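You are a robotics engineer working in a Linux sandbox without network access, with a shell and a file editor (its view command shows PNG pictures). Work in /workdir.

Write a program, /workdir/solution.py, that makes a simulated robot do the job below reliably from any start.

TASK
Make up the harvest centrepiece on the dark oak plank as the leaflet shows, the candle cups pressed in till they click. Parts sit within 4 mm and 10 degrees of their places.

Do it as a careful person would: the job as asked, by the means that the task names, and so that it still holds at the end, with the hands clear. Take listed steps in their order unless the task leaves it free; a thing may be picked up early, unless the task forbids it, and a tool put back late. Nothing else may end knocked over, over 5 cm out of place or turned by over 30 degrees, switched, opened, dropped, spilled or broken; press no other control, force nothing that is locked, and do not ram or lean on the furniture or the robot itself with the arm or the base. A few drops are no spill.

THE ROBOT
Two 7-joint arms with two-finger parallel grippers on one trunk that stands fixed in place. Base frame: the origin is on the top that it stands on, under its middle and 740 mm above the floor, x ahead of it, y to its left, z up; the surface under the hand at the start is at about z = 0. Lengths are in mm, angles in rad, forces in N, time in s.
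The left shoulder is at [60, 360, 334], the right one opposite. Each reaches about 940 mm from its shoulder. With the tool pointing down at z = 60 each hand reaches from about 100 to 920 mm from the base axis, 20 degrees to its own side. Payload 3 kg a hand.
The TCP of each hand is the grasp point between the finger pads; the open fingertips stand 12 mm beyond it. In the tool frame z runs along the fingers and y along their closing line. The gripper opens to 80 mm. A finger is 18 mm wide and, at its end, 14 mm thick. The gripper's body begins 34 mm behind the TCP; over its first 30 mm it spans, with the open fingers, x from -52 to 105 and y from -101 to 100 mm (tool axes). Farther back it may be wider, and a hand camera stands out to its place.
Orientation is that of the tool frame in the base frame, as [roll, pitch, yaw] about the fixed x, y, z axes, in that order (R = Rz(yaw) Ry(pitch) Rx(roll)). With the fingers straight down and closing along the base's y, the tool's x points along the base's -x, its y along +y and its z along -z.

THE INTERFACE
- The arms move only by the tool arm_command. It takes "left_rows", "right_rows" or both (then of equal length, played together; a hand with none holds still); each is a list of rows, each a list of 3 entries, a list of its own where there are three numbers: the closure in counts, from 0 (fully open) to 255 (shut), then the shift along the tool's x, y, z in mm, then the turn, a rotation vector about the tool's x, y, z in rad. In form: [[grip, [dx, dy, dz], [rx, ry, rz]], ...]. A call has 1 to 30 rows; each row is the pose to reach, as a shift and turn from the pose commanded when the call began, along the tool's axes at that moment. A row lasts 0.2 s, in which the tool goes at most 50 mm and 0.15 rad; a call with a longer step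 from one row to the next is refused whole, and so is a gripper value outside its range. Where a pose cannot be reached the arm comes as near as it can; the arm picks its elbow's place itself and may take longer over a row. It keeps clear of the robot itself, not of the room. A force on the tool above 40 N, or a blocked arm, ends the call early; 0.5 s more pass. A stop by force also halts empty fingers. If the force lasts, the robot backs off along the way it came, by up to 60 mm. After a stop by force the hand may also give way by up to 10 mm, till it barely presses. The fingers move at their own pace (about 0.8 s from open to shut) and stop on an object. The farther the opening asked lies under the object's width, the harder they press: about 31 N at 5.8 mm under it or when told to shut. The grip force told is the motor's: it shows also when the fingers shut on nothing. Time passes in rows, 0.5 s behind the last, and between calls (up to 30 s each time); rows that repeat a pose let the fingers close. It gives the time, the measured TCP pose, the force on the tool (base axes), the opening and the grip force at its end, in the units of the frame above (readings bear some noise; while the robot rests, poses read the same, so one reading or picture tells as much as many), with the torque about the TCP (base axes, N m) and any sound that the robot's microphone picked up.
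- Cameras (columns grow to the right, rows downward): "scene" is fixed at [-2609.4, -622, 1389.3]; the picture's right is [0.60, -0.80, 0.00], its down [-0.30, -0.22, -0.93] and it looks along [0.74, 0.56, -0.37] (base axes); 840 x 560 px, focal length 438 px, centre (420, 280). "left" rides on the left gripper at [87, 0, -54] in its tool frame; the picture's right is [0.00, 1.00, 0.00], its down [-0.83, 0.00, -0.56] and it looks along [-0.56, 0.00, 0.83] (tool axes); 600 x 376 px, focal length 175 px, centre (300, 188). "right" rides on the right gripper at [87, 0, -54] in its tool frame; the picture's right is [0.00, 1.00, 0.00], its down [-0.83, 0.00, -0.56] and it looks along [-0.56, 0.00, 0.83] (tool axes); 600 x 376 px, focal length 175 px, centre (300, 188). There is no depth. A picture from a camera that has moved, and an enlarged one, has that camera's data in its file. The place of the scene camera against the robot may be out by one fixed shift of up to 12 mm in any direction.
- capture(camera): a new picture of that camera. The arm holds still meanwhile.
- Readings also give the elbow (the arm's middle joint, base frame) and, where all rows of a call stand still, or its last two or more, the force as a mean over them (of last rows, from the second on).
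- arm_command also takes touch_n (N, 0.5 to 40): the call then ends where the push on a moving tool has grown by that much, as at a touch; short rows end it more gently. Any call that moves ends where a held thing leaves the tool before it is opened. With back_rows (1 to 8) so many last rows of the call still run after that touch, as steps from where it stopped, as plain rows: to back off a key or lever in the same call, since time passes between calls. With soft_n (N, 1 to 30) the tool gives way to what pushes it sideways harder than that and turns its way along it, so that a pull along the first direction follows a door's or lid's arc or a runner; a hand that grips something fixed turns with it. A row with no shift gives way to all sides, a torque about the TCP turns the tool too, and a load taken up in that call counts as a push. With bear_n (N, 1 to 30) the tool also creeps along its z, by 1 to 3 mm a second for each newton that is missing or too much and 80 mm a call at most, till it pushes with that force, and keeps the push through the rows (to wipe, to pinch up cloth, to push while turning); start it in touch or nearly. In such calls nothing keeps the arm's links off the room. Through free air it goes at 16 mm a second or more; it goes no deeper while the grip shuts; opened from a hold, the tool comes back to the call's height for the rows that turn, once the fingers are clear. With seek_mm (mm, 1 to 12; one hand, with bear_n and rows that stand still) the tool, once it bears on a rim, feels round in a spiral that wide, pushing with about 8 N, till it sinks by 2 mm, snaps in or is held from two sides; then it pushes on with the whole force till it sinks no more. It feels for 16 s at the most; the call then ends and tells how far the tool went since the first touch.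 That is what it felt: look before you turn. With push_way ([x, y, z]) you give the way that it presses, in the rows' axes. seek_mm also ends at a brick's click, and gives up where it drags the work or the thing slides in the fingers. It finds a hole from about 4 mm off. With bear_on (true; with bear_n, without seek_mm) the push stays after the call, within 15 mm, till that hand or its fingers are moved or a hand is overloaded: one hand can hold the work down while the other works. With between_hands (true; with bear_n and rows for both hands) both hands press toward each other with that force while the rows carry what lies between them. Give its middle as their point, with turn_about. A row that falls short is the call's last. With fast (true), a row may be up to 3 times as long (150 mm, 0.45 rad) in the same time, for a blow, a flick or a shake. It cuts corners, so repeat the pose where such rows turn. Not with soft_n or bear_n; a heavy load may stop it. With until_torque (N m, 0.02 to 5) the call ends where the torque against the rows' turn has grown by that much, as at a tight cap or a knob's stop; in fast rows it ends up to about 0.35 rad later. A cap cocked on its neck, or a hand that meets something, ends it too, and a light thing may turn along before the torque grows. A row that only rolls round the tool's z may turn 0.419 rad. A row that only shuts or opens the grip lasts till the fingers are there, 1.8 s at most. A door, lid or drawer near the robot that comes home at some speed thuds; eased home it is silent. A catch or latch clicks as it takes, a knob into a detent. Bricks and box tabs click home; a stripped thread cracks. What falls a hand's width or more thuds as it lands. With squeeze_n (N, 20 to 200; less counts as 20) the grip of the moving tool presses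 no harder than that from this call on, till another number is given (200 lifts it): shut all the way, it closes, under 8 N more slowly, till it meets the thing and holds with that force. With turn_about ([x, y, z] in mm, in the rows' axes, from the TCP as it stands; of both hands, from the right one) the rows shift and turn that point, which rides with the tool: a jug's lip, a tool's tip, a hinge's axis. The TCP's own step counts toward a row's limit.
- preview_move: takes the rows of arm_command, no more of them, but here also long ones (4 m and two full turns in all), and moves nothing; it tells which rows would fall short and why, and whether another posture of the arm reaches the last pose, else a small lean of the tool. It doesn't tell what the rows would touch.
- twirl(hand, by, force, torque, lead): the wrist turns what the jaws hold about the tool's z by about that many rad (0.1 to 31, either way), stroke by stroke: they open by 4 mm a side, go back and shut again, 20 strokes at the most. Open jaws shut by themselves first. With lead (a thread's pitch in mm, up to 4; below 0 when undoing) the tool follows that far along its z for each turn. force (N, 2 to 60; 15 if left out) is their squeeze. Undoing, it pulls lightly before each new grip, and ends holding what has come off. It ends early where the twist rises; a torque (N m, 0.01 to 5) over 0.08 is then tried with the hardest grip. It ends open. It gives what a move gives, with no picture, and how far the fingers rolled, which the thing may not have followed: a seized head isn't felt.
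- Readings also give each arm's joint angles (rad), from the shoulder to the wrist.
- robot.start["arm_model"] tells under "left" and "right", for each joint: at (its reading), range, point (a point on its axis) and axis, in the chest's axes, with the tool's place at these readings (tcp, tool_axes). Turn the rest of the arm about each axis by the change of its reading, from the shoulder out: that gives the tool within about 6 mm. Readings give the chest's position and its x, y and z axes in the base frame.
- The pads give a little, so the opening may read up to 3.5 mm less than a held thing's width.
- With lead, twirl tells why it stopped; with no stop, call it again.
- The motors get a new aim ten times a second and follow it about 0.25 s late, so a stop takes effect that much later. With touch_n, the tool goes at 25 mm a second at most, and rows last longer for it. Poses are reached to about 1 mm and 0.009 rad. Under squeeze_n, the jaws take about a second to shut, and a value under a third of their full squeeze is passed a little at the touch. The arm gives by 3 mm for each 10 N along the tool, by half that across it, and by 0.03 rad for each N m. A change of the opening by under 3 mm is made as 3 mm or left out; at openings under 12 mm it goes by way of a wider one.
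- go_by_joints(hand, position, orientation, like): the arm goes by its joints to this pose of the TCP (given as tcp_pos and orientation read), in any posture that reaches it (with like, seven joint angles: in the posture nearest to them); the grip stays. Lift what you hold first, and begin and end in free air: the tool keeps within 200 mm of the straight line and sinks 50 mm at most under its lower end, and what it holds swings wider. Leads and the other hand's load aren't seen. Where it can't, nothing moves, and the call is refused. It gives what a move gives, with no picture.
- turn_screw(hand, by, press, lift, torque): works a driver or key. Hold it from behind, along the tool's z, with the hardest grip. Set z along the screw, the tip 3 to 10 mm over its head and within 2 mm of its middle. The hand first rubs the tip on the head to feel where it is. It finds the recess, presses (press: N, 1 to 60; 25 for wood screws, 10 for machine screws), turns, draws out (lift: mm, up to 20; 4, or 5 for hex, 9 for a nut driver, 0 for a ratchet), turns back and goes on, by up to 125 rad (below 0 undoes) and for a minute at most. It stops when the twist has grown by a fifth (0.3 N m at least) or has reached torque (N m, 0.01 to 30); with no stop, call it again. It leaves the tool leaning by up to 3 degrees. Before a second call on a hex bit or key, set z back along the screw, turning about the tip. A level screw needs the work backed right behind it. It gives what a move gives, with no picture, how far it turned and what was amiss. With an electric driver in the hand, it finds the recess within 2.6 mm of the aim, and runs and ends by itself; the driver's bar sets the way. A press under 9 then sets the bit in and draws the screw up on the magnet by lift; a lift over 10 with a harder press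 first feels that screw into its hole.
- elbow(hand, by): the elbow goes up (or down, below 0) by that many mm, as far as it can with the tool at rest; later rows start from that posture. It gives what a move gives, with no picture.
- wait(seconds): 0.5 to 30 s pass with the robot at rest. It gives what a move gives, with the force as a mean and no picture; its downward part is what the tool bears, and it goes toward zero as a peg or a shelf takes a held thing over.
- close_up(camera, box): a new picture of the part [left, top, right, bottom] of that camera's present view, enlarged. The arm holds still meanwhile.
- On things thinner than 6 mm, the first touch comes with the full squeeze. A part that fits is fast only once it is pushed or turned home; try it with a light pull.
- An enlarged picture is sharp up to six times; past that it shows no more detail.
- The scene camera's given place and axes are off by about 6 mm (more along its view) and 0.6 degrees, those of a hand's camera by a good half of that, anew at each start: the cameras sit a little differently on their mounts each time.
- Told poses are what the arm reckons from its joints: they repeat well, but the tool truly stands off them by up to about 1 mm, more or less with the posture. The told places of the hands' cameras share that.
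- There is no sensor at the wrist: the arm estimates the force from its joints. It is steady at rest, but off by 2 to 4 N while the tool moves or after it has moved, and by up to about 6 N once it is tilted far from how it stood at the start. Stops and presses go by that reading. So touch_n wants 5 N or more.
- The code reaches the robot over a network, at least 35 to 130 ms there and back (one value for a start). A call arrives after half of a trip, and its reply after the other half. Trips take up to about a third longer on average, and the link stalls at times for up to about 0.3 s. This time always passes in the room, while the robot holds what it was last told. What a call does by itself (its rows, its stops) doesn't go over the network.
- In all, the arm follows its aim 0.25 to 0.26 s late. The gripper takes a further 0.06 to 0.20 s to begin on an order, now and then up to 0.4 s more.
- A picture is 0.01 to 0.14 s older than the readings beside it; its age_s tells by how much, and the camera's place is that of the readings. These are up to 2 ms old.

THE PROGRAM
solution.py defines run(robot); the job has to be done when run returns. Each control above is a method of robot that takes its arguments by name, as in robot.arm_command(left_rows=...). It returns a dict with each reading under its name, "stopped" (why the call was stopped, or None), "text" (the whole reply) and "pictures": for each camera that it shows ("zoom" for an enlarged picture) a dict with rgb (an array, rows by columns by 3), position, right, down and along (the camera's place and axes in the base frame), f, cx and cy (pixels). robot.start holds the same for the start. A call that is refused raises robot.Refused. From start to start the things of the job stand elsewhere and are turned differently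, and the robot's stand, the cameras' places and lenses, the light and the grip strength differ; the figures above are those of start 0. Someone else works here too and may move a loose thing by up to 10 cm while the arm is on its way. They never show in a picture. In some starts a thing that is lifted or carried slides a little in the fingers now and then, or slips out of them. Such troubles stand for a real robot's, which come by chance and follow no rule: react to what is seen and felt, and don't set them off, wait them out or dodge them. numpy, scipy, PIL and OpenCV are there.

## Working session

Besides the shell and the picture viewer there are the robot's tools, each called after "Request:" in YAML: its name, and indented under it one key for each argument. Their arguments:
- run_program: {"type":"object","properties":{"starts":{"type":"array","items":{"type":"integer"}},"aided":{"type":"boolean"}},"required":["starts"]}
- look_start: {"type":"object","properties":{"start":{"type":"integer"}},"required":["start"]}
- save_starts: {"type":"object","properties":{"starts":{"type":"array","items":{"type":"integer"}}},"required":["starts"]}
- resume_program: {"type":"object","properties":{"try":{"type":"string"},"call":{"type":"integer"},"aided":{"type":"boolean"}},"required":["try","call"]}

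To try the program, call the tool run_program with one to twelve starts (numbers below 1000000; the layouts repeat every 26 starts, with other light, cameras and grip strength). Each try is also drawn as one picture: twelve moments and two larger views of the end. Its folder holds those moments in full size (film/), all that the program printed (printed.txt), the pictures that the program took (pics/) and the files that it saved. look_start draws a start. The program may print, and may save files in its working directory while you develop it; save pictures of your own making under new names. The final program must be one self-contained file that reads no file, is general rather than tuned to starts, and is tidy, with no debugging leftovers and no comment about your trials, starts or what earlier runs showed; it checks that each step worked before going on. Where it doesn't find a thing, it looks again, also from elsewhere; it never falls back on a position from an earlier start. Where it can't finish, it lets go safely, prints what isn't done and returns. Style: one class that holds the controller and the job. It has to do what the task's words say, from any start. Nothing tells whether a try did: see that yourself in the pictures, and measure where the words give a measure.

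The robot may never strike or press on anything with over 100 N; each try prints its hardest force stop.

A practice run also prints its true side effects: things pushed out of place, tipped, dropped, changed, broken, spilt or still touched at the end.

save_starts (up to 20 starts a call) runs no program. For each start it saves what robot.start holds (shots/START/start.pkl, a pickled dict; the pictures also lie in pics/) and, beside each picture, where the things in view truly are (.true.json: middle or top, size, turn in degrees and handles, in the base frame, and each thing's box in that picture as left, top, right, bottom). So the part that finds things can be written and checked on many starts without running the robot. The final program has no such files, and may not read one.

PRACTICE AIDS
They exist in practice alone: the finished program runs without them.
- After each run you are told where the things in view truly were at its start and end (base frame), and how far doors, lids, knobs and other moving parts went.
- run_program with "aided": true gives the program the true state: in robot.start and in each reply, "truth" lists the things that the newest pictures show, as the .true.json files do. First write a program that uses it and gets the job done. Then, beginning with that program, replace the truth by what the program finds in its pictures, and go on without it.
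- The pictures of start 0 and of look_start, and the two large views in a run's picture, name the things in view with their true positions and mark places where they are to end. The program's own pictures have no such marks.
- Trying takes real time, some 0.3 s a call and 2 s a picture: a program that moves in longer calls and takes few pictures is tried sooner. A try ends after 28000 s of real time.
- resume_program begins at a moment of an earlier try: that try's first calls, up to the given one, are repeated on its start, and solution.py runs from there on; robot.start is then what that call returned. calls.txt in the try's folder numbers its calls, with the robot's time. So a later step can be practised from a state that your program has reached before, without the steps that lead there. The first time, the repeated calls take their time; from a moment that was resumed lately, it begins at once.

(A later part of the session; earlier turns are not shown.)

```bash
cd /workdir && ls runs/080_start135 | grep -v pkl | head; ls dev; cat src/30_vision.py src/32_parts.py src/35_grasp.py
```

```text
calls.txt
film
film.png
log.txt
pics
printed.txt
solution.py
base.py
build.sh
cases.pkl
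collect.py
d001_survey.pkl
d002_survey.pkl
d003_survey.pkl
d004_survey.pkl
d005_survey.pkl
d006_survey.pkl
data_12.pkl
data_24.pkl
data_29.pkl
data_33.pkl
data_36.pkl
data_39.pkl
data_44.pkl
data_46.pkl
data_48.pkl
data_49.pkl
dbg.py
ed.py
ex.py
exp1.py
exp2.py
exp3.py
fits.pkl
fits_all.pkl
kin.py
leaf.py
lg.sh
mkprobe.sh
mont.py
off.py
order.py
probe.py
probe_posy.py
rect.py
see.py
show.py
sol.py
sol0.py
sol_057.py
t2.py
t3.py
t_12.py
t_30.py
t_30b.py
t_36.py
t_chk.py
t_col.py
t_cup10.py
t_cup9.py
t_ex.py
t_ext.py
t_fine.py
t_fit.py
t_g.py
t_g2.py
t_g3.py
t_gr.py
t_holes.py
t_m.py
t_map.py
t_mount.py
t_pick.py
t_plan.py
t_plan2.py
t_probe.py
t_probe2.py
t_probe3.py
t_prof.py
t_prof2.py
t_ref.py
t_rt.py
t_slide.py
t_survey.py
t_sv.py
t_sv1.py
t_take.py
t_take2.py
t_tall.py
t_tight.py
t_tube.py
t_tube2.py
t_v2.py
t_veil.py
t_wall.py
t_watch.py
t_why.py
viz.py
world_025_12.pkl
world_025_26.pkl
world_025_27.pkl
world_025_28.pkl
world_025_30.pkl
world_025_31.pkl
world_025_36.pkl
world_025_37.pkl
world_025_39.pkl
world_025_48.pkl
world_026_27.pkl
world_026_37.pkl
world_026_41.pkl
world_026_42.pkl
x.py
# ---------------------------------------------------------------- seeing the boards

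def climb(score, start, spread, rounds):
    """Maximise a rough function by a cloud of samples that follows the best of them."""
    random = np.random.default_rng(0)
    mean, cover = np.array(start, float), np.diag(np.square(spread, dtype=float))
    weights = np.log(8.5 / np.arange(1, 9))
    weights /= weights.sum()
    for _ in range(rounds):
        steps = random.multivariate_normal(0 * mean, cover, 14)
        steps = np.vstack([steps, -steps])
        best = steps[np.argsort([-score(mean + step) for step in steps])[:8]]
        mean, cover = mean + weights @ best, 0.45 * cover + 0.55 * (weights * best.T) @ best
    return mean


def overhead(views, maps, points):
    """The mean of what the views' maps show at a grid of points."""
    values, seen = map(np.array, zip(*[sample(view, image, points) for view, image in zip(views, maps)]))
    return ((values * seen).sum(0) / np.maximum(seen.sum(0), min(len(views), 1.5))).astype(np.float32)


def bench_extent(views):
    """How far the bench reaches to the right, to the left and ahead, where the wall is."""
    xs, ys = np.arange(150.0, 850, 5), np.arange(-1000.0, 1000, 5)
    bench = overhead(views, [np.maximum(likeness(view, "bench"), 0) for view in views], grid(xs, ys))
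    beyond = np.append(ys[cv2.blur(bench, (3, 1))[xs < 650].mean(0) < 0.15], (-1000, 1000))
    right, left = beyond[beyond < -250].max(), beyond[beyond > 250].min()
    share = bench[:, (right < ys) & (ys < left)].mean(1)
    return right, left, min([*xs[(xs > 670) & (share < 0.15)], 820])


def fit_outline(views, colour, shape, start, spread, rounds=12):
    """The place (x, y, yaw) at which a convex shape covers most of a colour and least of the bench."""
    maps = [np.maximum(likeness(view, colour), 0) - np.maximum(likeness(view, "bench"), 0.1) for view in views]
    maps = [cv2.resize(image, None, fx=0.5, fy=0.5, interpolation=cv2.INTER_AREA) for image in maps]

    def score(place):
        points = shape(place)
        return sum(image[fill(np.zeros(image.shape, np.uint8), project(view, points) / 2 - 0.25) > 0].sum()
                   for view, image in zip(views, maps))

    place = climb(score, start, (spread, spread, spread / 200), rounds)
    return place, score(place)


def find_board(views, name, xs, ys, others):
    """The place of a board, but for a half turn, apart from the other solids; None if there is none."""
    length, width, height = BOARDS[name]
    points = grid(xs, ys, height)
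    top = overhead(views, [likeness(view, "oak" if name == "plank" else "wood") for view in views], points)
    for other in others:
        top[distance_to(other, points * (1, 1, 0.5)) < 4] = -1
    offsets = (xs[1] - xs[0]) * np.arange(-45, 46)
    best, place = 0.0, None
    for yaw in np.linspace(0, np.pi, 60, endpoint=False):
        beyond = distance_to(board_solid(name, (0, 0, yaw)), grid(offsets, offsets, 10))
        inside, around = beyond < 0, (beyond > 4) & (beyond < 24)
        response = cv2.filter2D(top + 1, -1, inside / inside.sum() - 0.3 * around / around.sum(),
                                borderType=cv2.BORDER_CONSTANT) - 0.7
        if response.max() > best:
            i, j = np.unravel_index(response.argmax(), response.shape)
            best, place = response.max(), (xs[i], ys[j], yaw)
    find_board.last = best  #DBG
    return place and fit_board(views, name, place)


def fit_board(views, name, near):
    return fit_outline(views, "wood", lambda place: corners(board_solid(name, place)), near, 3)[0]


def half_turns(place):
    return place, place + (0, 0, np.pi)


def hole_darkness(views, place):
    """How much darker the plank's top is at its holes than beside them."""
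    points = on_board(place, HOLES[:, None] + np.outer((0, -14, 14), X))
    shade = overhead(views, [view.hues[2] - np.abs(view.hues[0]) for view in views], points)
    return (shade[:, 1:].mean(1) - shade[:, 0]).mean()


def candle_redness(views, place):
    points = on_board(place, CANDLE_SOCKETS[1:, None] + np.outer(np.linspace(35, 95, 7), Z))
    return overhead(views, [likeness(view, "red") for view in views], points).mean()


def find_leaflet(views):
    return max((fit_outline(views, "paper", lambda at: on_board(at, LEAFLET_CORNERS), (530, y, 0), 30)
                for y in (-150, 0, 150)), key=lambda found: found[1])[0]


def find_hole(view, guess, radius, reach):
    """The pixel of the middle of a dark, round hole in a level top near the guess; else None."""
    step = 0.25
    offsets = np.arange(-reach - radius - 3, reach + radius + 3, step)
    points = grid(offsets, offsets) + guess
    patch, seen = sample(view, view.rgb[..., 0].astype(np.float32), points)
    if seen.mean() < 0.5:
        return None
    patch = cv2.GaussianBlur(patch, (0, 0), 1.2)
    width = int(2 * (radius + 2.5) / step) | 1
    shade = patch / np.maximum(cv2.morphologyEx(patch, cv2.MORPH_CLOSE, np.ones((width, width))), 1)
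    best = None
    for level in (0.6, 0.72):
        outlines, _ = cv2.findContours((shade < level).astype(np.uint8), cv2.RETR_EXTERNAL, cv2.CHAIN_APPROX_NONE)
        for outline in outlines:
            columns, rows = outline[:, 0].T
            if len(rows) < 30 or not seen[rows, columns].all():
                continue
            rim = (points[rows, columns] - guess)[:, :2]
            middle = np.linalg.lstsq(np.insert(2 * rim, 2, 1, 1), (rim ** 2).sum(1), rcond=None)[0][:2]
            radii = norm(rim - middle, axis=1)
            if abs(radii.mean() - radius) < 0.9 and radii.std() < 0.3 and norm(middle) < reach:
                best, reach = guess + (*middle, 0), norm(middle)
                view.last_radius = radii.mean(), radii.std()  #DBG
        if best is not None:
            return project(view, best)
    return None


def hole_misses(sightings, place):
    """By how many mm the sighted holes miss those of a plank at that place."""
    holes = on_board(place, HOLES)
    return np.concatenate([(project(view, holes[k]) - pixel) * pixel_size(view, holes[k])
                           for view, k, pixel in sightings])


# ---------------------------------------------------------------- seeing the parts

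def directions(count):
    k = np.arange(count)
    height = 1 - 2 * k / (count - 1)
    return np.column_stack([np.sqrt(1 - height ** 2) * np.cos(2.39996 * k),
                            np.sqrt(1 - height ** 2) * np.sin(2.39996 * k), height])


def veil(view, point):
    """The pixels in which the other hand is nearer than a point."""
    palm, reach = view.robot[-len(PALM):], norm(point - view.p)
    return silhouette(view, [finger for finger in view.fingers if norm(finger.mean(0) - view.p) < reach - 8],
                      palm[norm(palm[:, :3] - view.p, axis=1) < reach])


def matcher(sort, views, near, detail, known=(), floor=-np.inf):
    """A function that tells how many mm² of the pictures speak for a part's pose, and how many it covers.

    What is below the floor sticks in a hole and doesn't show, nor does what is behind the other hand."""
    layers, aloft = [], near[2] > 55
    for view in views:
        scale, least = min(1.0, pixel_size(view, near) / detail), np.where(veil(view, near), -0.05, -1)
        maps = {colour: cv2.resize(np.maximum(evidence(view, colour, known, aloft), least), None, fx=scale, fy=scale,
                                   interpolation=cv2.INTER_AREA) for colour in dict(sort.pieces)}
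        maps = [maps[colour] for colour, _ in sort.pieces]
        if sort is CUP and aloft:
            maps[0] = np.minimum(maps[0], 4 * maps[0])  # the small stem's outline counts for more
        layers.append((view, scale, maps, (pixel_size(view, near) / scale) ** 2))
    weights = [{"pick": 3, "stalk": 1.5, "heather": 0.4 * (near[2] < 80)}.get(colour, 1) for colour, _ in sort.pieces]

    def match(tip, axis):
        points = np.maximum(part_points(sort, tip, axis), (-np.inf, -np.inf, floor))
        total = covered = 0.0
        for view, scale, maps, area in layers:
            pixels = (project(view, points) + 0.5) * scale - 0.5
            left, top, wide, high = cv2.boundingRect(pixels.astype(np.float32))
            window = np.s_[max(top, 0):max(top + high + 1, 0), max(left, 0):max(left + wide + 1, 0)]
            label = np.zeros(maps[0][window].shape, np.uint8)
            if not label.size:
                continue
            pixels -= max(left, 0), max(top, 0)
            for k in range(len(maps))[::1 if axis @ (view.p - near) > 0 else -1]:
                fill(label, pixels[sort.spans[k]], k + 1)
            for k, image in enumerate(maps):
                inside = image[window][label == k + 1]
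                total += weights[k] * area * inside.sum()
                covered += weights[k] * area * inside.size
        return total / len(views), covered / len(views)

    return match


def showing(views, point):
    return [view for view in views if sample(view, view.hues[0], point[None, None])[1].all()]


def agreement(part, views, floor):
    """From -1 to 1, how well the pictures show a part at its noted pose."""
    if not views:
        return 0.0
    total, covered = matcher(part.sort, views, middle_of(part), 0.8, floor=floor)(part.tip, part.axis)
    return total / max(covered, 1)


def tip_shows(view, part):
    """Whether a picture shows a part's tip where its pose has it."""
    like = cv2.blur(likeness(view, part.sort.pieces[0][0]), (5, 5))
    values, seen = sample(view, like, part.tip + np.outer(np.arange(2, 12), part.axis)[None])
    return seen.all() and values.mean() > -0.4


def offset_in(view, part):
    """How far to the side of its noted pose one picture shows a part, and how well it fits there."""
    match = matcher(part.sort, [view], middle_of(part), 0.7, floor=socket_level(part))
    across = frame_along(unit(middle_of(part) - view.p))[:, :2]
    aside = across @ climb(lambda x: match(part.tip + across @ x, part.axis)[0] - 5 * norm(x), (0, 0), (6, 6), 8)
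    total, covered = match(part.tip + aside, part.axis)
    return norm(aside), total / max(covered, 1)


def refine(sort, match, middle, axis, spread, rounds, doubt=lambda tip, axis: 0):
    """The best pose near a guess; doubt(tip, axis) weighs against unlikely poses."""
    frame, lever = frame_along(axis), sort.length / 3

    def pose(x):
        along = unit(frame @ (x[3], x[4], lever))
        return middle + x[:3] - sort.middle * along, along

    tip, axis = pose(climb(lambda x: match(*pose(x))[0] - doubt(*pose(x)), np.zeros(5), [spread] * 5, rounds))
    total, covered = match(tip, axis)
    return SimpleNamespace(sort=sort, tip=tip, axis=axis, score=total - doubt(tip, axis), fit=total / max(covered, 1))


def trued(posy, views, floor=-np.inf):
    """A posy's pose made exact by the straight edges of its tube and, where that shows, by the tube's end."""
    heights, across = np.arange(-10, 46, 0.5), np.arange(-11, 11.05, 0.1)
    frame, line = frame_along(posy.axis), posy.tip + np.outer(heights, posy.axis)
    sides, lines, ends = [], [], []
    for view in views:
        sight = unit(posy.tip - view.p)
        side = np.cross(posy.axis, sight)
        points = line[:, None] + np.outer(across, unit(side))
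        (strip, seen), (a, b, _) = sample(view, view.rgb.astype(np.float32), points), view.hues
        green_width = 0.1 * (seen & (sample(view, np.maximum(a, a - b), points)[0] < -0.07)).sum(1)
        edges = norm(np.gradient(cv2.GaussianBlur(strip, (0, 0), 2, sigmaY=0.7), axis=1), axis=2)
        whole = (np.abs(green_width - 11.2) < 2) & (heights > 7) & (line[:, 2] > floor + 3)
        if whole.sum() < 24:
            return posy
        middles = across[61:-61][(edges[whole, :-122] * edges[whole, 122:]).argmax(1)]
        sides.append(unit(side) @ frame[:, :2])
        lines.append(siegelslopes(middles, heights[whole])[:2])
        ends.append(heights[(green_width > 2.5).argmax()] + 2 + 2 * abs(sight @ posy.axis) / norm(side))
    lean, aside = np.linalg.lstsq(np.array(sides), np.array(lines), rcond=0.15)[0].T
    along = np.mean(ends) * (np.ptp(ends) < 2 and posy.tip[2] > floor)
    trued.last = whole.sum(), 0, np.round(ends, 1)  #DBG
    return SimpleNamespace(**vars(posy) | {"tip": posy.tip + frame @ (*aside, along), "axis": unit(frame @ (*lean, 1))})


def find_pose(sort, views, near, detail=0.4, known=()):
    """How a loose part lies, from pictures of it from several sides."""
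    def doubt(tip, axis):
        lowest = part_points(sort, tip, axis)[:, 2].min()
        return 30 * max(-2 - lowest, lowest - 60, 0) + 8 * min(abs(lowest), 4)

    rough = matcher(sort, views, near, max(detail, 1.0), known)
    found = [SimpleNamespace(sort=sort, tip=near - sort.middle * Z, axis=Z, score=-np.inf)]
    for count, spread in ((100, 6), (350, 3)):
        middle, axes = middle_of(found[0]), directions(count)
        scores = np.array([rough(middle - sort.middle * axis, axis)[0] for axis in axes])
        for _ in range(4):
            axis = axes[scores.argmax()]
            scores[degrees_between(axes, axis) < 45] = -np.inf
            found += [refine(sort, rough, middle, way * axis, spread, 8, doubt) for way in (1, -1)]
        found.sort(key=lambda part: -part.score)
    fine = matcher(sort, views, near, detail, known)
    rival = next((part for part in found if degrees_between(part.axis, found[0].axis) > 30), found[0])
    return max((refine(sort, fine, middle_of(part), part.axis, 1.5, 12, doubt) for part in (found[0], rival)),
               key=lambda part: part.score)


def spot(sort, views, xs, ys, known):
    """Places where the pictures agree on a patch of the part's colour, the clearest first."""
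    colour, profile = next(piece for piece in sort.pieces if piece[1][-1][0] > sort.middle)
    radius = max(r for _, r in profile) / (xs[1] - xs[0])
    maps = [np.maximum(evidence(view, colour, known), 0) for view in views]
    levels = np.arange(8, 76, 9)
    votes = [overhead(views, maps, grid(xs, ys, z)) for z in levels]
    votes = np.array([cv2.GaussianBlur(vote, (0, 0), 0.5 * radius) - cv2.GaussianBlur(vote, (0, 0), 2.5 * radius)
                      for vote in votes])
    places = []
    while len(places) < 3 and votes.max() > 0.15:
        k, i, j = np.unravel_index(votes.argmax(), votes.shape)
        places.append(np.array([xs[i], ys[j], levels[k]], float))
        spot.last = getattr(spot, "last", [])[:len(places) - 1] + [votes.max()]  #DBG
        votes[:, norm(grid(xs - xs[i], ys - ys[j]), axis=-1) < 28] = 0
    return places


# ---------------------------------------------------------------- ways to hold and to push

RUN_UP = 12  # mm of free travel before a push
SWIVELS = (0, 0.4, -0.4, 0.7, -0.7, 0.95, -0.95)  # closing fingers turn a slender part square to their pads


def upright(sort, tip):
    return SimpleNamespace(sort=sort, tip=np.asarray(tip, float), axis=Z)


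def pinch(hold):
    """The opening to ask of the fingers: shut, but on a gourd only so far that it keeps no dent if it gives way."""
    if hold.sort.family != "gourd":
        return 0
    width = min(np.ptp(part_points(hold.sort, hold.tip, hold.axis)[hold.sort.spans[1], 1]), hold.width)
    return width * (0.914 if hold.sort.name == "green gourd" else 0.85)


def holds(sort, grip):
    """Poses of a part in the tool's frame for one way to hold it, each with a cost."""
    width, heights, skews = grip
    found = []
    for height, back, pitch, skew in itertools.product(heights, (0, 3, 6, 8.5), range(-176, 177, 8), skews):
        R = rot(0, np.radians(skew)) @ tool_axes(0, pitch)
        p = height * Z - back * R[:, 2]
        hold = seen_from(upright(sort, (0, 0, 0)), p, R)
        solids = part_solids(hold)
        firm = [body for body, (colour, _) in zip(solids, sort.pieces) if colour != "heather"]
        if clearance(PALM, solids) > 4 and clearance(finger_balls(width + 4), firm) > 1:
            hold.width = width
            hold.cost = (back / 8) ** 2 + (skew / 22) ** 2 + max(p[2] + 3 - sort.length, 3 - p[2], 0) / 1.5
            found.append(hold)
    return found


def way_out(R, sideways):
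    """The direction in which open fingers leave what lies between them: the steepest, or along the fingers."""
    return -R[..., 2] if sideways else unit(Z - R[..., 2:, 1] * R[..., :, 1])


def tool_poses(holds, part, solids, letting_go, matching=None, wide=False):
    """All free tool poses at which a part at that pose lies in the fingers as one of the holds says.

    Each has its hold's number, the fingers' opening, the way up from it, and a cost for each hand."""
    step, margin = (10, 3) if len(holds) > 1 else (4, 0)
    spins = frame_along(part.axis) @ rot(2, np.radians(np.arange(0, 360, step)))
    R = (spins @ np.array([frame_along(hold.axis).T for hold in holds])[:, None]).reshape(-1, 3, 3)
    number = np.arange(len(R)) // len(spins)
    p = part.tip - np.einsum("nij,nj->ni", R, np.array([hold.tip for hold in holds])[number])
    ways = SimpleNamespace(p=p, R=R, number=number, gap=np.full(len(R), 30.0))
    sideways = part.axis[2] > 0.5 and holds[0].width < 20

    def keep(chosen):
        vars(ways).update({name: values[chosen] for name, values in vars(ways).items()})

    def swept_gap(balls, lengths):
        if not len(ways.p):
            return ways.gap
        shifts = [k * (Z if letting_go else way_out(ways.R, sideways)) for k in lengths]
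        shifts += [-k * ways.R[:, :, 2] for k in (20, 45) if letting_go]
        gap = np.min([clearance(carried(balls, ways.p + shift, ways.R), solids[1:], 30) for shift in shifts], 0)
        return np.where(clearance(carried(balls, ways.p, ways.R), [BENCH]) > 1.2, np.minimum(gap, ways.gap), 0)

    keep((R[:, 2, 2] < -0.2) & (np.abs(R[:, 2, 1]) < 0.75))
    if matching:
        keep(np.isin(ways.number, matching.number[np.minimum(*matching.cost.values()) < 25]))
    plays = (12, 6) if letting_go else (60, 45, 32) if wide else (18, 6)
    keep(np.max([swept_gap(finger_balls(holds[0].width + play)[::4], (0,)) for play in plays], 0) > 1)
    ways.gap = swept_gap(PALM + (0, 0, 0, margin), (0, 25, 55))
    keep(ways.gap > 1)
    gaps = [swept_gap(finger_balls(holds[0].width + play), (0, 20)) for play in plays]
    tight = np.array([np.where(gap > 1, 9 / (np.abs(gap) + 1) + 6 / play, np.inf) for gap, play in zip(gaps, plays)])
    ways.opening = holds[0].width + np.array(plays)[tight.argmin(0)]
    ways.risk = (tight.min(0) + letting_go * (14 / (ways.gap + 2) - 0.4)
                 + 0.6 * (degrees_between(ways.R[:, :, 2], -Z) / 45) ** 2 + 2 * ways.R[:, 2, 1] ** 2)
    keep(ways.risk < np.inf)
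    ways.up = 85 * (Z + 0 * ways.p if letting_go else way_out(ways.R, sideways))
    _, first, ways.twin = np.unique(np.rint(ways.R * 50).astype(int).reshape(-1, 9), True, True, axis=0)
    ways.cost = {hand: ways.risk + least_awkwardness(hand, (ways.p + ways.up)[first], ways.R[first])[ways.twin] + 0.5
                 for hand in HANDS}
    ways.solids, ways.checked = solids, {}
    return ways


def swivelled(part, height, angle, solids):
    """A lying part once closing fingers have turned it about that height of its axis; None if there is no room."""
    pivot = part.tip + height * part.axis
    poses = [moved(part, pivot - R @ pivot, R) for R in rot(2, np.linspace(0, angle, 6))]
    gaps = clearance(np.array([part_balls(pose) for pose in poses]), solids[1:])
    return poses[-1] if gaps.min() > min(gaps[0], 0) - 1 else None


def pushes(thing, others, point, shift, opening, cost):
    """The free tool poses just short of a thing's solids from which the fingers can push it, at that point."""
    way, fingers = unit(shift), finger_balls(opening)
    side, tool = np.cross(Z, way), np.vstack([fingers, PALM + (0, 0, 0, 3)])
    others = [body for body in others + KEEP_OUT if distance_to(body, point) < 280]
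    leans = [0 * Z] + [angle * axis for angle in (0.4, -0.4, 0.8, -0.8) for axis in (way, side)]
    for yaw, lean in itertools.product(range(0, 360, 180 if opening else 45), leans):
        R = turn(lean) @ np.column_stack([way, side, Z]) @ tool_axes(yaw)
        line = point - Z * (fingers[:, :3] @ R[2] - fingers[:, 3]).min() - np.outer(np.arange(100, -1, -2), way)
        for p in line[clearance(carried(fingers[::2], line, R), thing, 1) < 0][:1] - RUN_UP * way:
            down = carried(tool, p + np.outer((60, 25, 0), Z), R)
            gap = min(clearance(down, thing + others, 8).min(), clearance(carried(PALM, p, R), [BENCH]) - 10,
                      clearance(carried(tool, np.linspace(p, p + shift + RUN_UP * way, 6), R), others, 8).min())
            if gap > 1 and clearance(carried(PALM, p + RUN_UP * way, R), thing) > 6 and opening * abs(R[2, 1]) < 9:
                yield SimpleNamespace(p=p, R=R, shift=shift + RUN_UP * way, opening=opening,
                                      cost=cost + 4 * norm(lean) - gap / 2)


def cheapest(ways, hand, count):
    """For each hold, the least cost of its tool poses."""
    least = np.full(count, np.inf)
    np.minimum.at(least, ways.number, ways.cost[hand])
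    return least


def cost_of(plan):
    return plan.cost if plan else np.inf


def resting_tilts(sort):
    """The tilts at which a part rests on the bench, first the one with its tip down."""
    tilts = np.radians(np.arange(35, 91))
    lowest = (np.outer(np.cos(tilts), sort.points[:, 2]) - np.outer(np.sin(tilts), sort.points[:, 0])).argmin(1)
    tilt = min([*tilts[sort.points[lowest, 2] > 10], np.pi / 2]) + {"gourd": -0.04, "posy": -0.05}.get(sort.family, 0)
    return {"cup": [tilt, 1.85, np.pi], "gourd": [tilt, 1.6, tilt - 0.3, 2.45], "candle": [0, tilt],
            "posy": [tilt]}[sort.family]


def resting_poses(sort, spot, tilt):
    for around in np.radians((0, 90, -90, 180, 45, -135, -45, 135)):
        axis = rot(2, around) @ rot(1, tilt) @ Z
        tip = spot - 0.55 * sort.length * axis
        lowest = part_points(sort, tip, axis)[:, 2].min()
        yield SimpleNamespace(sort=sort, axis=axis, tip=tip + Z * (1 + spot[2] - lowest))
```

View /workdir/runs/080_start135/film.png

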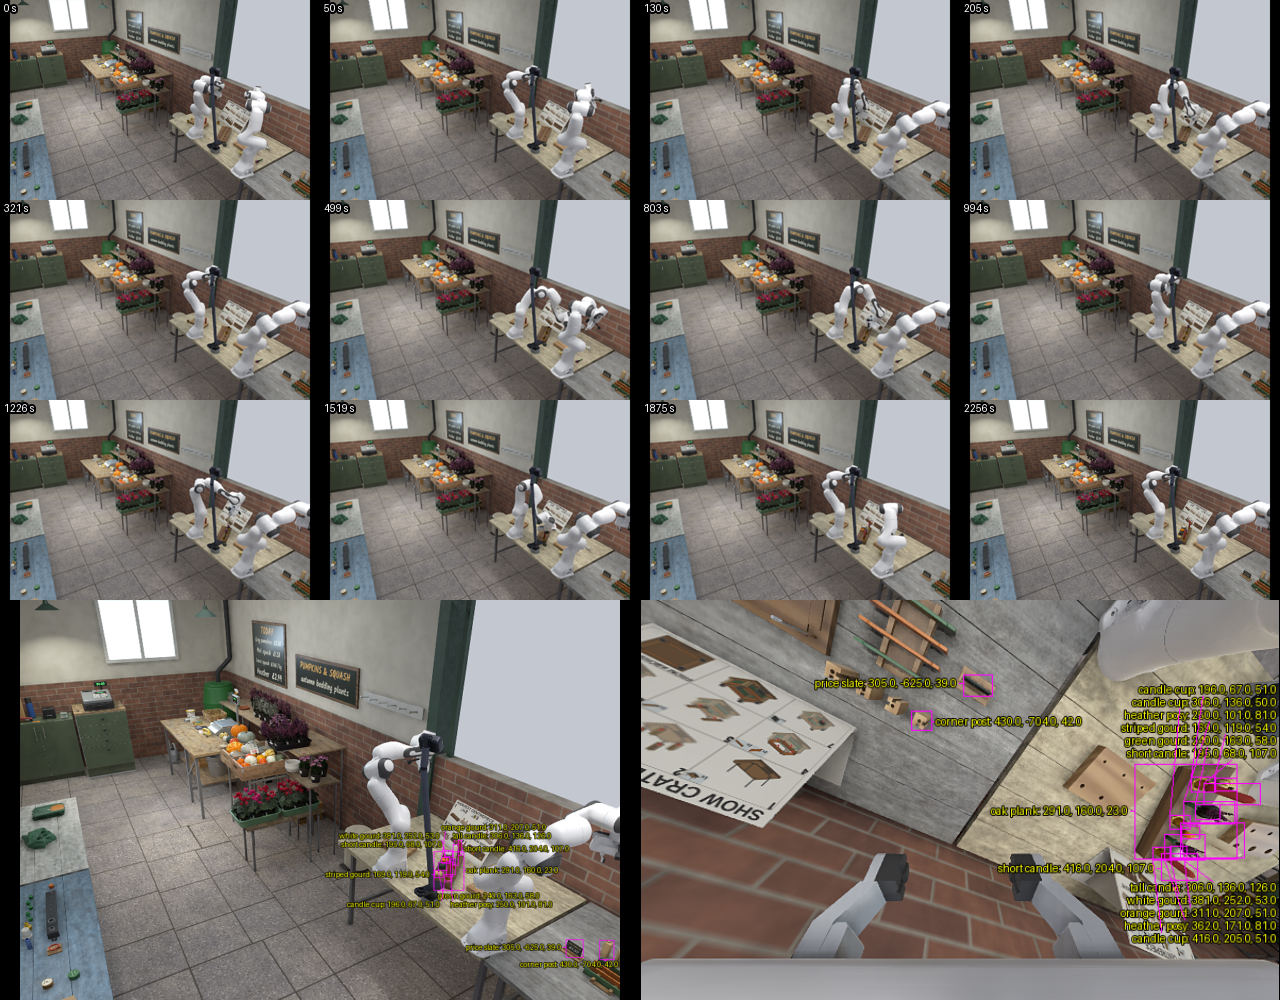

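```bash
cd /workdir && cat src/40_motion.py src/50_look.py
```

```text
# ---------------------------------------------------------------- the controller and the job

MOST_GOES = 20  # at one part
MOST_SETTINGS = 6  # of a posy that leans


class Setback(Exception):
    """A step that did not work out."""


class Centrepiece:
    def __init__(self, robot):
        self.robot = robot
        self.state = robot.start
        self.random = np.random.default_rng(0)
        self.grip = {hand: 0 for hand in HANDS}
        self.held = {hand: None for hand in HANDS}
        self.mount = {hand: np.zeros(6) for hand in HANDS}
        self.failed = {hand: [] for hand in HANDS}
        self.tint = {}
        self.boards = {}
        self.leaflet = None
        self.extent = (-1000.0, 1000.0, 720.0)
        self.in_doubt = True
        self.clicked = False
        self.slid_from = []
        self.loose = []
        self.placed = {}
        self.settings = Counter()
        self.trim = np.zeros((len(HOLES), 3))
        self.vain_looks = []
        self.stopovers = []

    # ------------------------------------------------------------ readings and plain moves

    def pose(self, hand):
        return (np.array(self.state[hand + "_tcp_pos"], float),
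                Rotation.from_euler("xyz", self.state[hand + "_orientation"]).as_matrix())

    def joints(self, hand):
        return np.array(self.state[hand + "_joint angles"], float)

    def opening(self, hand):
        return self.state[hand + "_opening"]

    def squeeze(self, hand):
        return self.state[hand + "_grip_force"]

    def force(self, hand):
        return np.array(self.state.get(hand + "_mean force", self.state[hand + "_ft_force"]), float)

    def shift(self, hand, by, step=20.0, rest=0, spin=np.zeros(3), **options):
        """Move the tool in a straight line; tell whether it went all the way."""
        p, R = self.pose(hand)
        count = int(np.clip(np.ceil(max(norm(by) / step, norm(spin) / 0.05)), 1, 30 - rest))
        rows = [[self.grip[hand], (R.T @ by * share).tolist(), (R.T @ spin * share).tolist()]
                for share in np.minimum(1, np.arange(1, count + rest + 1) / count)]
        self.state = self.robot.arm_command(**{hand + "_rows": rows}, **options)
        self.clicked |= "snap" in str(self.state.get("heard"))
        if self.state["stopped"] or "heard" in self.state: dbg("  shift", hand, by, self.state["stopped"], self.state.get("heard"), self.force(hand))  #DBG
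        if not self.state["stopped"] and norm(self.pose(hand)[0] - p - by) > 4 and norm(by) > 12: T = carried(self.tool_balls(hand), *self.pose(hand)); dbg("SHORT", hand, by, self.pose(hand)[0] - p - by, "own", gap_between(T, link_balls(hand, self.joints(hand))[:9]), "other", gap_between(T, self.arm_balls(OTHER[hand])), gap_between(link_balls(hand, self.joints(hand))[6:], self.arm_balls(OTHER[hand])), "plinth", float(clearance(T, PLINTHS)), "mast", float(clearance(T, MAST)), "joint", joint_room(self.joints(hand)).min())  #DBG
        return not self.state["stopped"] and norm(self.pose(hand)[0] - p - by) < 3

    def feel_to(self, hand, p, step):
        """Move the tool to a point, but not past a touch that recurs at one place; tell whether it got there."""
        for _ in range(4):
            before = self.pose(hand)[0]
            if self.shift(hand, p - before, step=step, touch_n=7):
                break
            self.check_hold(hand)
            if norm(self.pose(hand)[0] - before) < 2:
                break
            step = min(step, 1.5)
        return norm(self.pose(hand)[0] - p) < 3

    def home_in(self, hand, p, R, within=0.45):
        """Correct the tool's pose till its reading agrees with the one wanted."""
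        for _ in range(6):
            at, axes = self.pose(hand)
            spin = Rotation.from_matrix(R @ axes.T).as_rotvec()
            spin *= norm(spin) > within / 50
            if norm(p - at) < within and not spin.any():
                break
            self.shift(hand, (p - at) * (1 if norm(p - at) > 1.5 else 0.6), step=8, rest=1, spin=spin)
            if self.state["stopped"]:
                return False
        return norm(self.pose(hand)[0] - p) < within + 1.5

    def set_jaws(self, hand, opening, rest=0, **options):
        self.grip[hand] = int(round(255 * (1 - np.clip(opening / 80, 0, 1))))
        self.shift(hand, np.zeros(3), rest=rest, **options)

    def close_on(self, hand, hold):
        self.set_jaws(hand, pinch(hold), rest=3)
        self.tighten(hand)

    def tighten(self, hand):
        if self.squeeze(hand) < 6.5:
            self.set_jaws(hand, self.opening(hand) - 4, rest=3)

    def check_hold(self, hand):
        hold = self.held[hand]
        if hold:
            self.tighten(hand)
        if hold and (self.squeeze(hand) < 4 or self.opening(hand) < 0.4 * hold.width):
            self.held[hand] = None
            raise Setback(f"the {hold.sort.name} is not in the fingers")

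    # ------------------------------------------------------------ keeping clear

    def parts(self):
        return self.loose + list(self.placed.values())

    def obstacles(self, *without):
        wall = solid((self.extent[2] + 490, 0, 0), (500, 3000, 3000))
        solids = [BENCH, wall, *MAST, *PLINTHS]
        solids += [board_solid(name, place) for name, place in self.boards.items()]
        if self.leaflet is not None:
            solids += leaflet_solids(self.leaflet)
        parts = [part for part in self.parts() if not any(part is other for other in without)]
        return solids + [body for part in parts for body in part_solids(part)]

    def tool_balls(self, hand):
        balls = [PALM, finger_balls(self.opening(hand))[::3]]
        if self.held[hand]:
            balls.append(part_balls(self.held[hand]))
        return np.vstack(balls)

    def arm_balls(self, hand, laden=True):
        q = self.joints(hand)
        tool = self.tool_balls(hand) if laden else np.vstack([PALM, finger_balls(self.opening(hand)) + (0, 0, 0, 1.5)])
        return np.vstack([link_balls(hand, q), carried(tool, *self.pose(hand))])

    def room(self, hand, q, solids, other, with_tool=True):
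        """The least gap that postures leave to the things; the robot guards itself, so less will do there."""
        links, other = link_balls(hand, q), other[other[:, 3] > 7]
        trunk, arm = links[..., :9, :], links[..., 6:, :]
        tool = carried(self.tool_balls(hand), *joint_frames(hand, q)[-1])
        guarded = np.minimum.reduce([
            clearance(tool, KEEP_OUT), gap_between(links[..., 3:, :], other) - 32, gap_between(tool, other[2:]) - 20,
            gap_between(links[..., 19:, :], trunk) - 30, gap_between(tool, trunk[..., 2:, :]) - 20,
            gap_between(tool, links[..., 15:19, :]) + 15])
        return np.minimum.reduce([
            clearance(arm, solids), clearance(tool, solids if with_tool else []), 1.5 * guarded + 4,
            clearance(links[..., 6:15, :], MAST, 90) - 28, clearance(tool, MAST) - 5,
            300 * (q[..., 1] + 1.05), 860 - links[..., 2].max(-1)])

    def best_posture(self, hand, p, R, onward=(), need=25.0, solids=None):
        """An easy posture for a tool pose in free air, from which these straight moves can go onward; else None."""
        q = postures(hand, p, R)
        solids, other = solids or self.obstacles(), self.arm_balls(OTHER[hand])
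        failures = sum(norm(p - at) < 40 and norm(R - axes) < 0.5 for at, axes in self.failed[hand])
        cost = awkwardness(q) + 0.2 * norm(q - self.joints(hand), axis=1) + 4 * failures
        order = np.argsort(cost)[:60:1 + min(len(q) // 20, 3)]
        order = order[self.room(hand, q[order], solids, other) > need] if len(q) else order
        q, end, cost = q[order], q[order], cost[order]
        for shift in onward:
            if len(q):
                end, miss = follow(hand, end, shift)
                gap = self.room(hand, end, solids, other, with_tool=False)
                cost = cost + (strain(end) + np.maximum(40 - gap, 0) / 25) / len(onward)
                free = (miss < 2) & (joint_room(end).min(-1) > 0.06) & (gap > 5)
                q, end, cost = q[free], end[free], cost[free]
        return SimpleNamespace(hand=hand, q=q[cost.argmin()], cost=cost.min()) if len(q) else None

    def posture_above(self, hand, p, R, up, solids, *onward):
        """A posture from which the tool can come straight down to a pose, from less high if need be; else None."""
        for height, cost in ((85, 0), (50, 2)):
            if posture := self.best_posture(hand, p + height * up, R, [-height * up, *onward], 5, solids):
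                return SimpleNamespace(hand=hand, q=posture.q, cost=posture.cost + cost, p=p, R=R, up=up, height=height)
        return None

    def route(self, hand, goal, margin):
        """Postures that lead to the goal by free, straight joint moves (two trees grown together)."""
        start, solids, other = self.joints(hand), self.obstacles(), self.arm_balls(OTHER[hand])
        ends = np.array([start, goal])
        end_room = self.room(hand, ends, solids, other)

        def advance(a, b):
            q = np.linspace(a, b, int(np.abs(b - a).max() / 0.04) + 2)
            need = np.minimum(margin, (end_room - 3 + 25 * norm(q[:, None] - ends, axis=2)).min(1))
            blocked = np.flatnonzero(self.room(hand, q, solids, other) < need)
            return (q[max(blocked[0] - 2, 0)], False) if len(blocked) else (b, True)

        def grow(tree, target):
            branch = min(tree, key=lambda way: norm(way[-1] - target))
            q, arrived = advance(branch[-1], target)
            if arrived or norm(q - branch[-1]) > 0.1:
                branch = branch + [q]
                tree.append(branch)
            return branch, arrived

        if advance(start, goal)[1]:
            return [goal]
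        trees = [[[start]], [[goal]]]
        raised = np.vstack([follow(hand, ends, lift * Z)[0] for lift in (50, 110, 180)])
        for k in range(400):
            around = self.random.dirichlet((1, 1, 1, 1)) @ np.vstack([ends, raised[-2:]])
            sample = raised[k] if k < len(raised) else around + self.random.normal(size=7) * min(0.15 + k / 150, 1)
            out, _ = grow(trees[k % 2], np.clip(sample, LIMITS[:, 0] + 0.2, LIMITS[:, 1] - 0.2))
            back, joined = grow(trees[1 - k % 2], out[-1])
            if joined:
                way = (out + back[-2::-1])[::-1 if k % 2 else 1]
                short, i = [], 0
                while i < len(way) - 1:
                    i = next(j for j in range(len(way) - 1, i, -1) if j == i + 1 or advance(way[i], way[j])[1])
                    short.append(way[i])
                return short
        return None

    def swing(self, hand, goal):
        """One straight joint move, in pieces short enough for the robot to take as they are."""
        q = np.linspace(self.joints(hand), goal, 21)
        path, axes = joint_frames(hand, q)[-1]
        bulge = norm(path - np.linspace(path[0], path[-1], 21), axis=1).max()
        if bulge < 150 and path[:, 2].min() > min(path[0, 2], path[-1, 2]) - 35:
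            try:
                self.state = self.robot.go_by_joints(hand=hand, position=path[-1].tolist(),
                                                     orientation=roll_pitch_yaw(axes[-1]), like=goal.tolist())
                if self.state["stopped"] or norm(np.array(self.state[hand + "_elbow"]) - joint_frames(hand, goal)[3][0]) > 20 or "heard" in self.state: dbg("SWING", hand, self.state["stopped"], self.state.get("heard"), goal, self.joints(hand) - goal)  #DBG
                return not self.state["stopped"] and norm(self.pose(hand)[0] - path[-1]) < 5
            except self.robot.Refused:
                if norm(path[-1] - path[0]) < 40 and np.abs(q[-1] - q[0]).max() < 0.4:
                    dbg("REFUSED", hand, sys.exc_info()[1], q[0], goal)  #DBG
                    return False
        return self.swing(hand, q[10]) and self.swing(hand, goal)

    def travel(self, hand, goal):
        """Take the arm to a posture through free air; tell whether it got there."""
        if np.abs(self.joints(hand) - goal).max() < 0.004:
            return True
        for margin in (35, 50, 20):
            way = self.route(hand, goal, margin)
            if not way: dbg("NO ROUTE", hand, margin, self.joints(hand), goal, "other", self.joints(OTHER[hand]))  #DBG
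            arrived = bool(way) and all(self.swing(hand, q) for q in way)
            self.check_hold(hand)
            if arrived:
                return True
        self.failed[hand].append(joint_frames(hand, goal)[-1])
        return False

    def park(self, hand):
        return np.abs(self.joints(hand) - REST).max() < 0.1 or self.travel(hand, REST)

    # ------------------------------------------------------------ taking pictures

    def picture(self, hand, box=CLEAR_VIEW):
        shot = self.robot.close_up(camera=hand, box=[float(v) for v in box])["pictures"]["zoom"]
        axes = np.column_stack([shot["right"], shot["down"], shot["along"]])
        colours, other = hues(shot["rgb"]), self.arm_balls(OTHER[hand], laden=False)
        fingers = carried(finger_balls(self.opening(OTHER[hand])), *self.pose(OTHER[hand]))[:, None]
        tint = self.tint.setdefault(hand, np.median(colours, (1, 2), keepdims=True))
        view = SimpleNamespace(hand=hand, rgb=shot["rgb"], hues=colours - tint, likeness={}, plain=None, screens=[],
                               f=shot["f"], centre=np.array([shot["cx"], shot["cy"]]) - 0.5,
                               told=(np.array(shot["position"], float), Rotation.from_matrix(axes).as_matrix()),
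                               robot=np.vstack([link_balls(hand, self.joints(hand)), other[:-len(fingers)]]),
                               fingers=(fingers[..., :3] + (fingers[..., 3:] + 1) * directions(12)).reshape(2, -1, 3))
        self.shots = view.n = getattr(self, "shots", 0) + 1  #DBG
        return self.inform(view)

    def inform(self, view):
        """Give a picture what is known by now of its camera and of the large things."""
        view.boards = [corners(board_solid(name, place)) for name, place in self.boards.items()]
        view.furniture = [*view.fingers, *map(corners, MAST + PLINTHS[2::4] + PLINTHS[3::4])]
        if self.leaflet is not None:
            view.furniture.append(on_board(self.leaflet, LEAFLET_CORNERS))
        view.extent, view.foreign = self.extent, None
        return remount(view, self.mount[view.hand])

    def picture_of(self, hand, points, border):
        """An enlarged picture of the points and so many mm around them, once the arm is at rest."""
        self.state = self.robot.wait(seconds=0.5)
        camera = camera_on(*self.pose(hand))
        pixels = project(camera, np.atleast_2d(points)[:, None] + border * np.vstack([camera.R.T, -camera.R.T]))
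        low, high = pixels.min((0, 1)), pixels.max((0, 1))
        half = PICTURE / 2 * np.clip(((high - low) / PICTURE).max(), 1 / 6, 1)
        middle = np.clip((low + high) / 2, half, PICTURE - half)
        return self.picture(hand, np.concatenate([middle - half, middle + half]))

    def camera_posture(self, hand, target, eye, yaws=range(-150, 181, 30)):
        """A posture with the hand's camera at the eye point and the target in the clear part of its picture."""
        R = np.array([tool_axes(yaw, pitch) for yaw in yaws for pitch in (-60, -45, -22, 0, 25)])
        p = eye - R @ CAMERA_AT
        cost = least_awkwardness(hand, p, R) + degrees_between(R[:, :, 0], self.pose(hand)[1][:, 0]) / 300
        order = [k for k in np.argsort(cost) if cost[k] < 4 and in_clear_view(camera_on(p[k], R[k]), target, 45)]
        found = (self.best_posture(hand, p[k], R[k]) for k in order[:8])
        return next((posture for posture in found if posture and posture.cost < 5), None)

    def hidden(self, hand, eyes, points, solids):
        """The share of the points that the other arm and the solids hide from each eye point, or nearly do."""
        along = np.linspace(0.03, 1, 45)[:, None] ** 1.5
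        rays = points[:, None] + along * (eyes[:, None, None] - points[:, None])
        rays = np.concatenate([rays, np.full(rays.shape[:-1] + (1,), 1.5)], -1)
        arm = self.arm_balls(OTHER[hand], laden=False)
        blocked = (clearance(rays, solids) < 0) | np.array([gap_between(bundle, arm) < 0 for bundle in rays])
        return (blocked + 0.3 * (clearance(rays + along * (0, 0, 0, 30), solids) < 0)).mean(1)

    def look_around(self, hand, points, border, count, heights, without=None, earlier=()):
        """Pictures of the points from several sides, from about these angles above the level."""
        target = points.mean(0)
        ways = np.array([rot(2, np.radians(around)) @ rot(1, -np.radians(up)) @ X
                         for up in heights for around in range(0, 360, 20)] * 3)
        ranges = np.repeat((290, 220, 380), len(ways) // 3)
        eyes = target + ways * ranges[:, None]
        own = 6 * self.hidden(hand, eyes, points, self.obstacles(without)[2:]) + self.random.uniform(0, 0.3, len(eyes))
        own += np.abs(np.degrees(np.arcsin(ways[:, 2])) - heights[0]) / 20 + np.abs(ranges - 280) / 200
        own[eyes[:, 0] < 60] = np.inf
        views = list(earlier)
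        while len(views) < count:
            cost = own + sum(np.maximum(62 - degrees_between(ways, view.p - target), 0) ** 3 / 7000 for view in views)
            if cost.min() > 5:
                break
            k = np.where(cost <= 5, cost + norm(eyes - self.pose(hand)[0], axis=1) / 600, np.inf).argmin()
            own[k] = np.inf
            posture = self.camera_posture(hand, target, eyes[k])
            if posture and self.travel(hand, posture.q):
                views.append(self.picture_of(hand, points, border))
                views[-1].screens = [part_points(part.sort, part.tip, part.axis) for part in self.parts()
                                     if part is not without and (middle_of(part) - target)[:2] @ ways[k, :2] > 0]
        return views

    def look_with_either(self, points, border, count, heights, without=None):
        """As look_around, with the hand that reaches better and if need be with the other too."""
        views = []
        for hand in sorted(HANDS, key=lambda hand: abs(norm((points.mean(0) - shoulder(hand))[:2]) - 400)):
            if len(views) < count and self.park(OTHER[hand]):
                views = self.look_around(hand, points, border, count, heights, without, views)
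        return views

    # ------------------------------------------------------------ finding the things

    def survey(self):
        """Pictures of the whole bench from above; each camera's first one shows mostly its bare top."""
        views = []
        for hand in HANDS:
            self.park(OTHER[hand])
            aside = self.random.uniform(-40, 40, 3) * (1, 1, 0) * (hand in self.tint)
            for x, y, pitch in ((290, 110, -20), (430, 220, -20), (430, 380, 0), (430, 520, -20), (290, 580, -20)):
                R = tool_axes(0, pitch)
                posture = self.best_posture(hand, (x, SIDE[hand] * y, 480) + aside - R @ CAMERA_AT, R)
                if posture and self.travel(hand, posture.q):
                    views.append(self.picture(hand))
        if len(views) < 7:
            raise Setback("the cameras cannot be brought over the bench")
        return views

    def free_holes(self):
        return [k for k in range(len(HOLES)) if not any(hole == k for _, hole in self.placed)]

    def move_plank(self, place):
        """Note a new place of the plank, and with it of what is mounted on it."""
        if "plank" in self.boards:
            old = self.boards["plank"]
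            R = rot(2, place[2] - old[2])
            p = on_board(place, (0, 0, 0)) - R @ on_board(old, (0, 0, 0))
            self.placed = {key: moved(part, p, R) for key, part in self.placed.items()}
        self.boards["plank"] = np.array(place)

    def sight_holes(self, views, reach):
        holes = on_board(self.boards["plank"], HOLES)
        sightings = [(view, k, find_hole(view, holes[k], HOLE_RADII[k], reach))
                     for view in views for k in self.free_holes()]
        return [sighting for sighting in sightings if sighting[2] is not None]

    def calibrate(self):
        """Find how the cameras sit on the hands, from the plank's holes seen from all sides."""
        views, holes = [], on_board(self.boards["plank"], HOLES)
        for hand in HANDS:
            self.park(OTHER[hand])
            side = SIDE[hand]
            for yaw, eye in ((80 * side, (60, -130 * side, 270)), (0, (-20, 0, 300)),
                             (-80 * side, (60, 130 * side, 270)), (-150 * side, (170, 40 * side, 270))):
                posture = self.camera_posture(hand, holes.mean(0), holes.mean(0) + eye, (yaw - 20, yaw, yaw + 20))
                if posture and self.travel(hand, posture.q):
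                    views.append(self.picture_of(hand, holes, 20))
        sightings = self.sight_holes(views, 18)
        if min(sum(view.hand == hand for view, _, _ in sightings) for hand in HANDS) < 12:
            raise Setback("the plank's holes are not to be seen")

        def misses(x):
            for view in views:
                remount(view, x[3:9] if view.hand == "left" else x[9:])
            return np.concatenate([hole_misses(sightings, x[:3]), x[3:] * np.tile(np.repeat((0.08, 50), 3), 2)])

        fit = least_squares(misses, np.concatenate([self.boards["plank"], np.zeros(12)]), loss="soft_l1", x_scale="jac")
        dbg("calib", len(views), len(sightings), fit.fun.std(), fit.x[:3], fit.x[3:6], fit.x[9:12])  #DBG
        self.move_plank(fit.x[:3])
        self.mount = {"left": fit.x[3:9], "right": fit.x[9:]}

    def anchor(self, views, reach=7):
        """Make the plank's place and these pictures agree on its holes; tell whether any were seen."""
        sightings, old = self.sight_holes(views, reach), self.boards["plank"]
        eyes = [view.p for view in views]

        def misses(x):
            for view, eye, error in zip(views, eyes, x[3:].reshape(-1, 3)):
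                view.p = eye + error
            return np.concatenate([hole_misses(sightings, old + x[:3]), x[:3] * (0.2, 0.2, 30), 0.3 * x[3:]])

        if sightings:
            fit = least_squares(misses, np.zeros(3 + 3 * len(views)), loss="soft_l1", x_scale="jac")
            misses(fit.x)
            self.move_plank(old + fit.x[:3])
            dbg("  anchor", [(v.n, [k for w, k, _ in sightings if w is v]) for v in views], fit.x[:2], np.degrees(fit.x[2]), fit.x[3:], "max", abs(fit.fun).max())  #DBG
        else: dbg("  anchor NONE", [v.n for v in views])  #DBG
        return bool(sightings)

    def find_boards(self, views, xs, ys):
        plank = find_board(views, "plank", xs, ys, [])
        if plank is None:
            raise Setback("the plank is not to be seen")
        if self.placed:
            self.move_plank(max(half_turns(plank), key=lambda place: np.cos(place[2] - self.boards["plank"][2])))
        else:
            self.move_plank(max(half_turns(plank), key=lambda place: hole_darkness(views, place)))
        taken, blocks = [board_solid("plank", plank)], []
        for _ in range(2):
            block = find_board(views, "candle block", xs, ys, taken)
            if block is None:
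                raise Setback("a block is not to be seen")
            taken.append(board_solid("gourd block", block))
            blocks += half_turns(block)
        if "candle block" in self.boards:
            sockets = on_board(self.boards["candle block"], CANDLE_SOCKETS)
            candles = min(blocks, key=lambda place: norm(on_board(place, CANDLE_SOCKETS) - sockets))
        else:
            candles = max(blocks, key=lambda place: candle_redness(views, place))
        gourds = max(blocks, key=lambda place: norm(place[:2] - candles[:2]))
        self.boards.update({"candle block": candles, "gourd block": fit_board(views, "gourd block", gourds)})
        self.leaflet = find_leaflet(views)
        for view in views:
            self.inform(view)

    def wanted(self, sort):
        """How many parts of a sort have yet to be found."""
        return (sum(needed is sort for step in STEPS for needed, _ in step)
                - sum(part.sort is sort for part in self.parts() + list(self.held.values()) if part))

    def candidates(self, sort, views, xs, ys):
        """Poses at which one more part of a sort may be, the likeliest first."""
        for home, socket in zip((TALL, SHORT, SHORT), on_board(self.boards["candle block"], CANDLE_SOCKETS)):
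            if home is sort and all(norm(other.tip - socket) > 10 for other in self.loose):
                part = upright(sort, socket)
                part.fit = 0.15 + agreement(part, showing(views, middle_of(part)), socket_level(part))
                yield part
        for near in spot(sort, views, xs, ys, self.parts()):
            yield find_pose(sort, showing(views, near), near, 1.5, self.parts())

    def find_parts(self, views, xs, ys):
        """Note the loose parts; a place where a close look has found nothing is the last choice."""
        self.loose = []
        for sort in (SHORT, POSY, GOURDS[1], GOURDS[3], CUP, GOURDS[2], GOURDS[0], TALL):
            for _ in range(self.wanted(sort)):
                found = []
                for part in self.candidates(sort, views, xs, ys):
                    part.trust = part.fit - 0.3 * sum(other is sort and norm(place - middle_of(part)) < 20
                                                      for other, place in self.vain_looks)
                    dbg("  spot", sort.name, middle_of(part), "tilt", degrees_between(part.axis, Z), "fit", part.fit, part.trust)  #DBG
                    found += [part] * bool(part.fit > 0.1)
                    if part.trust > 0.25:
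                        break
                self.loose += sorted(found, key=lambda part: -part.trust)[:1]

    def take_stock(self):
        """Look over the whole bench and note where everything is."""
        views = self.survey()
        dbg("stock", dump("survey", slim(views)))  #DBG
        right, left, depth = self.extent = bench_extent(views)
        dbg("extent", self.extent)  #DBG
        xs, ys = np.arange(-20.0, depth - 30, 4), np.arange(right, left, 4)
        self.find_boards(views, xs, ys)
        if not self.mount["left"].any():
            self.loose = [upright(TALL, socket) for socket in on_board(self.boards["candle block"], CANDLE_SOCKETS)]
            self.calibrate()
            self.find_boards([self.inform(view) for view in views], xs, ys)
        self.anchor(views)
        self.find_parts(views, xs, ys)
        self.in_doubt = False

    def alike(self, part):
        return [other for other in self.parts() if other.sort is part.sort and other is not part]

    def examine(self, part):
        """Take a close look at how a loose part lies."""
        sort, near = part.sort, middle_of(part)
        standing = socket_level(part) > 0
        points = part.tip + np.outer(np.linspace(0.3 if standing else 0.1, 0.9, 5), part.axis * sort.length)
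        views = self.look_with_either(points, 45, 3, (52, 68), part)
        if len(views) < 2:
            raise Setback(f"no camera gets a look at the {sort.name}")
        if standing:
            match = matcher(sort, views, near, 0.4, self.alike(part), socket_level(part))
            found = refine(sort, match, near, Z, 2, 14,
                           lambda tip, axis: 100 * abs(tip[2] - part.tip[2]) + 3 * degrees_between(axis, Z))
        else:
            found = find_pose(sort, views, near, known=self.alike(part))
        dbg("examine", sort.name, middle_of(found), middle_of(found) - near, "tilt", degrees_between(found.axis, Z), "fit", found.fit, dump("examine", (slim(views), found)))  #DBG
        if found.fit < (0.25 if norm(middle_of(found) - near) < 25 else 0.6):
            self.vain_looks.append((sort, near))
            raise Setback(f"the {sort.name} is not where it was")
        part.tip, part.axis = found.tip, found.axis
```

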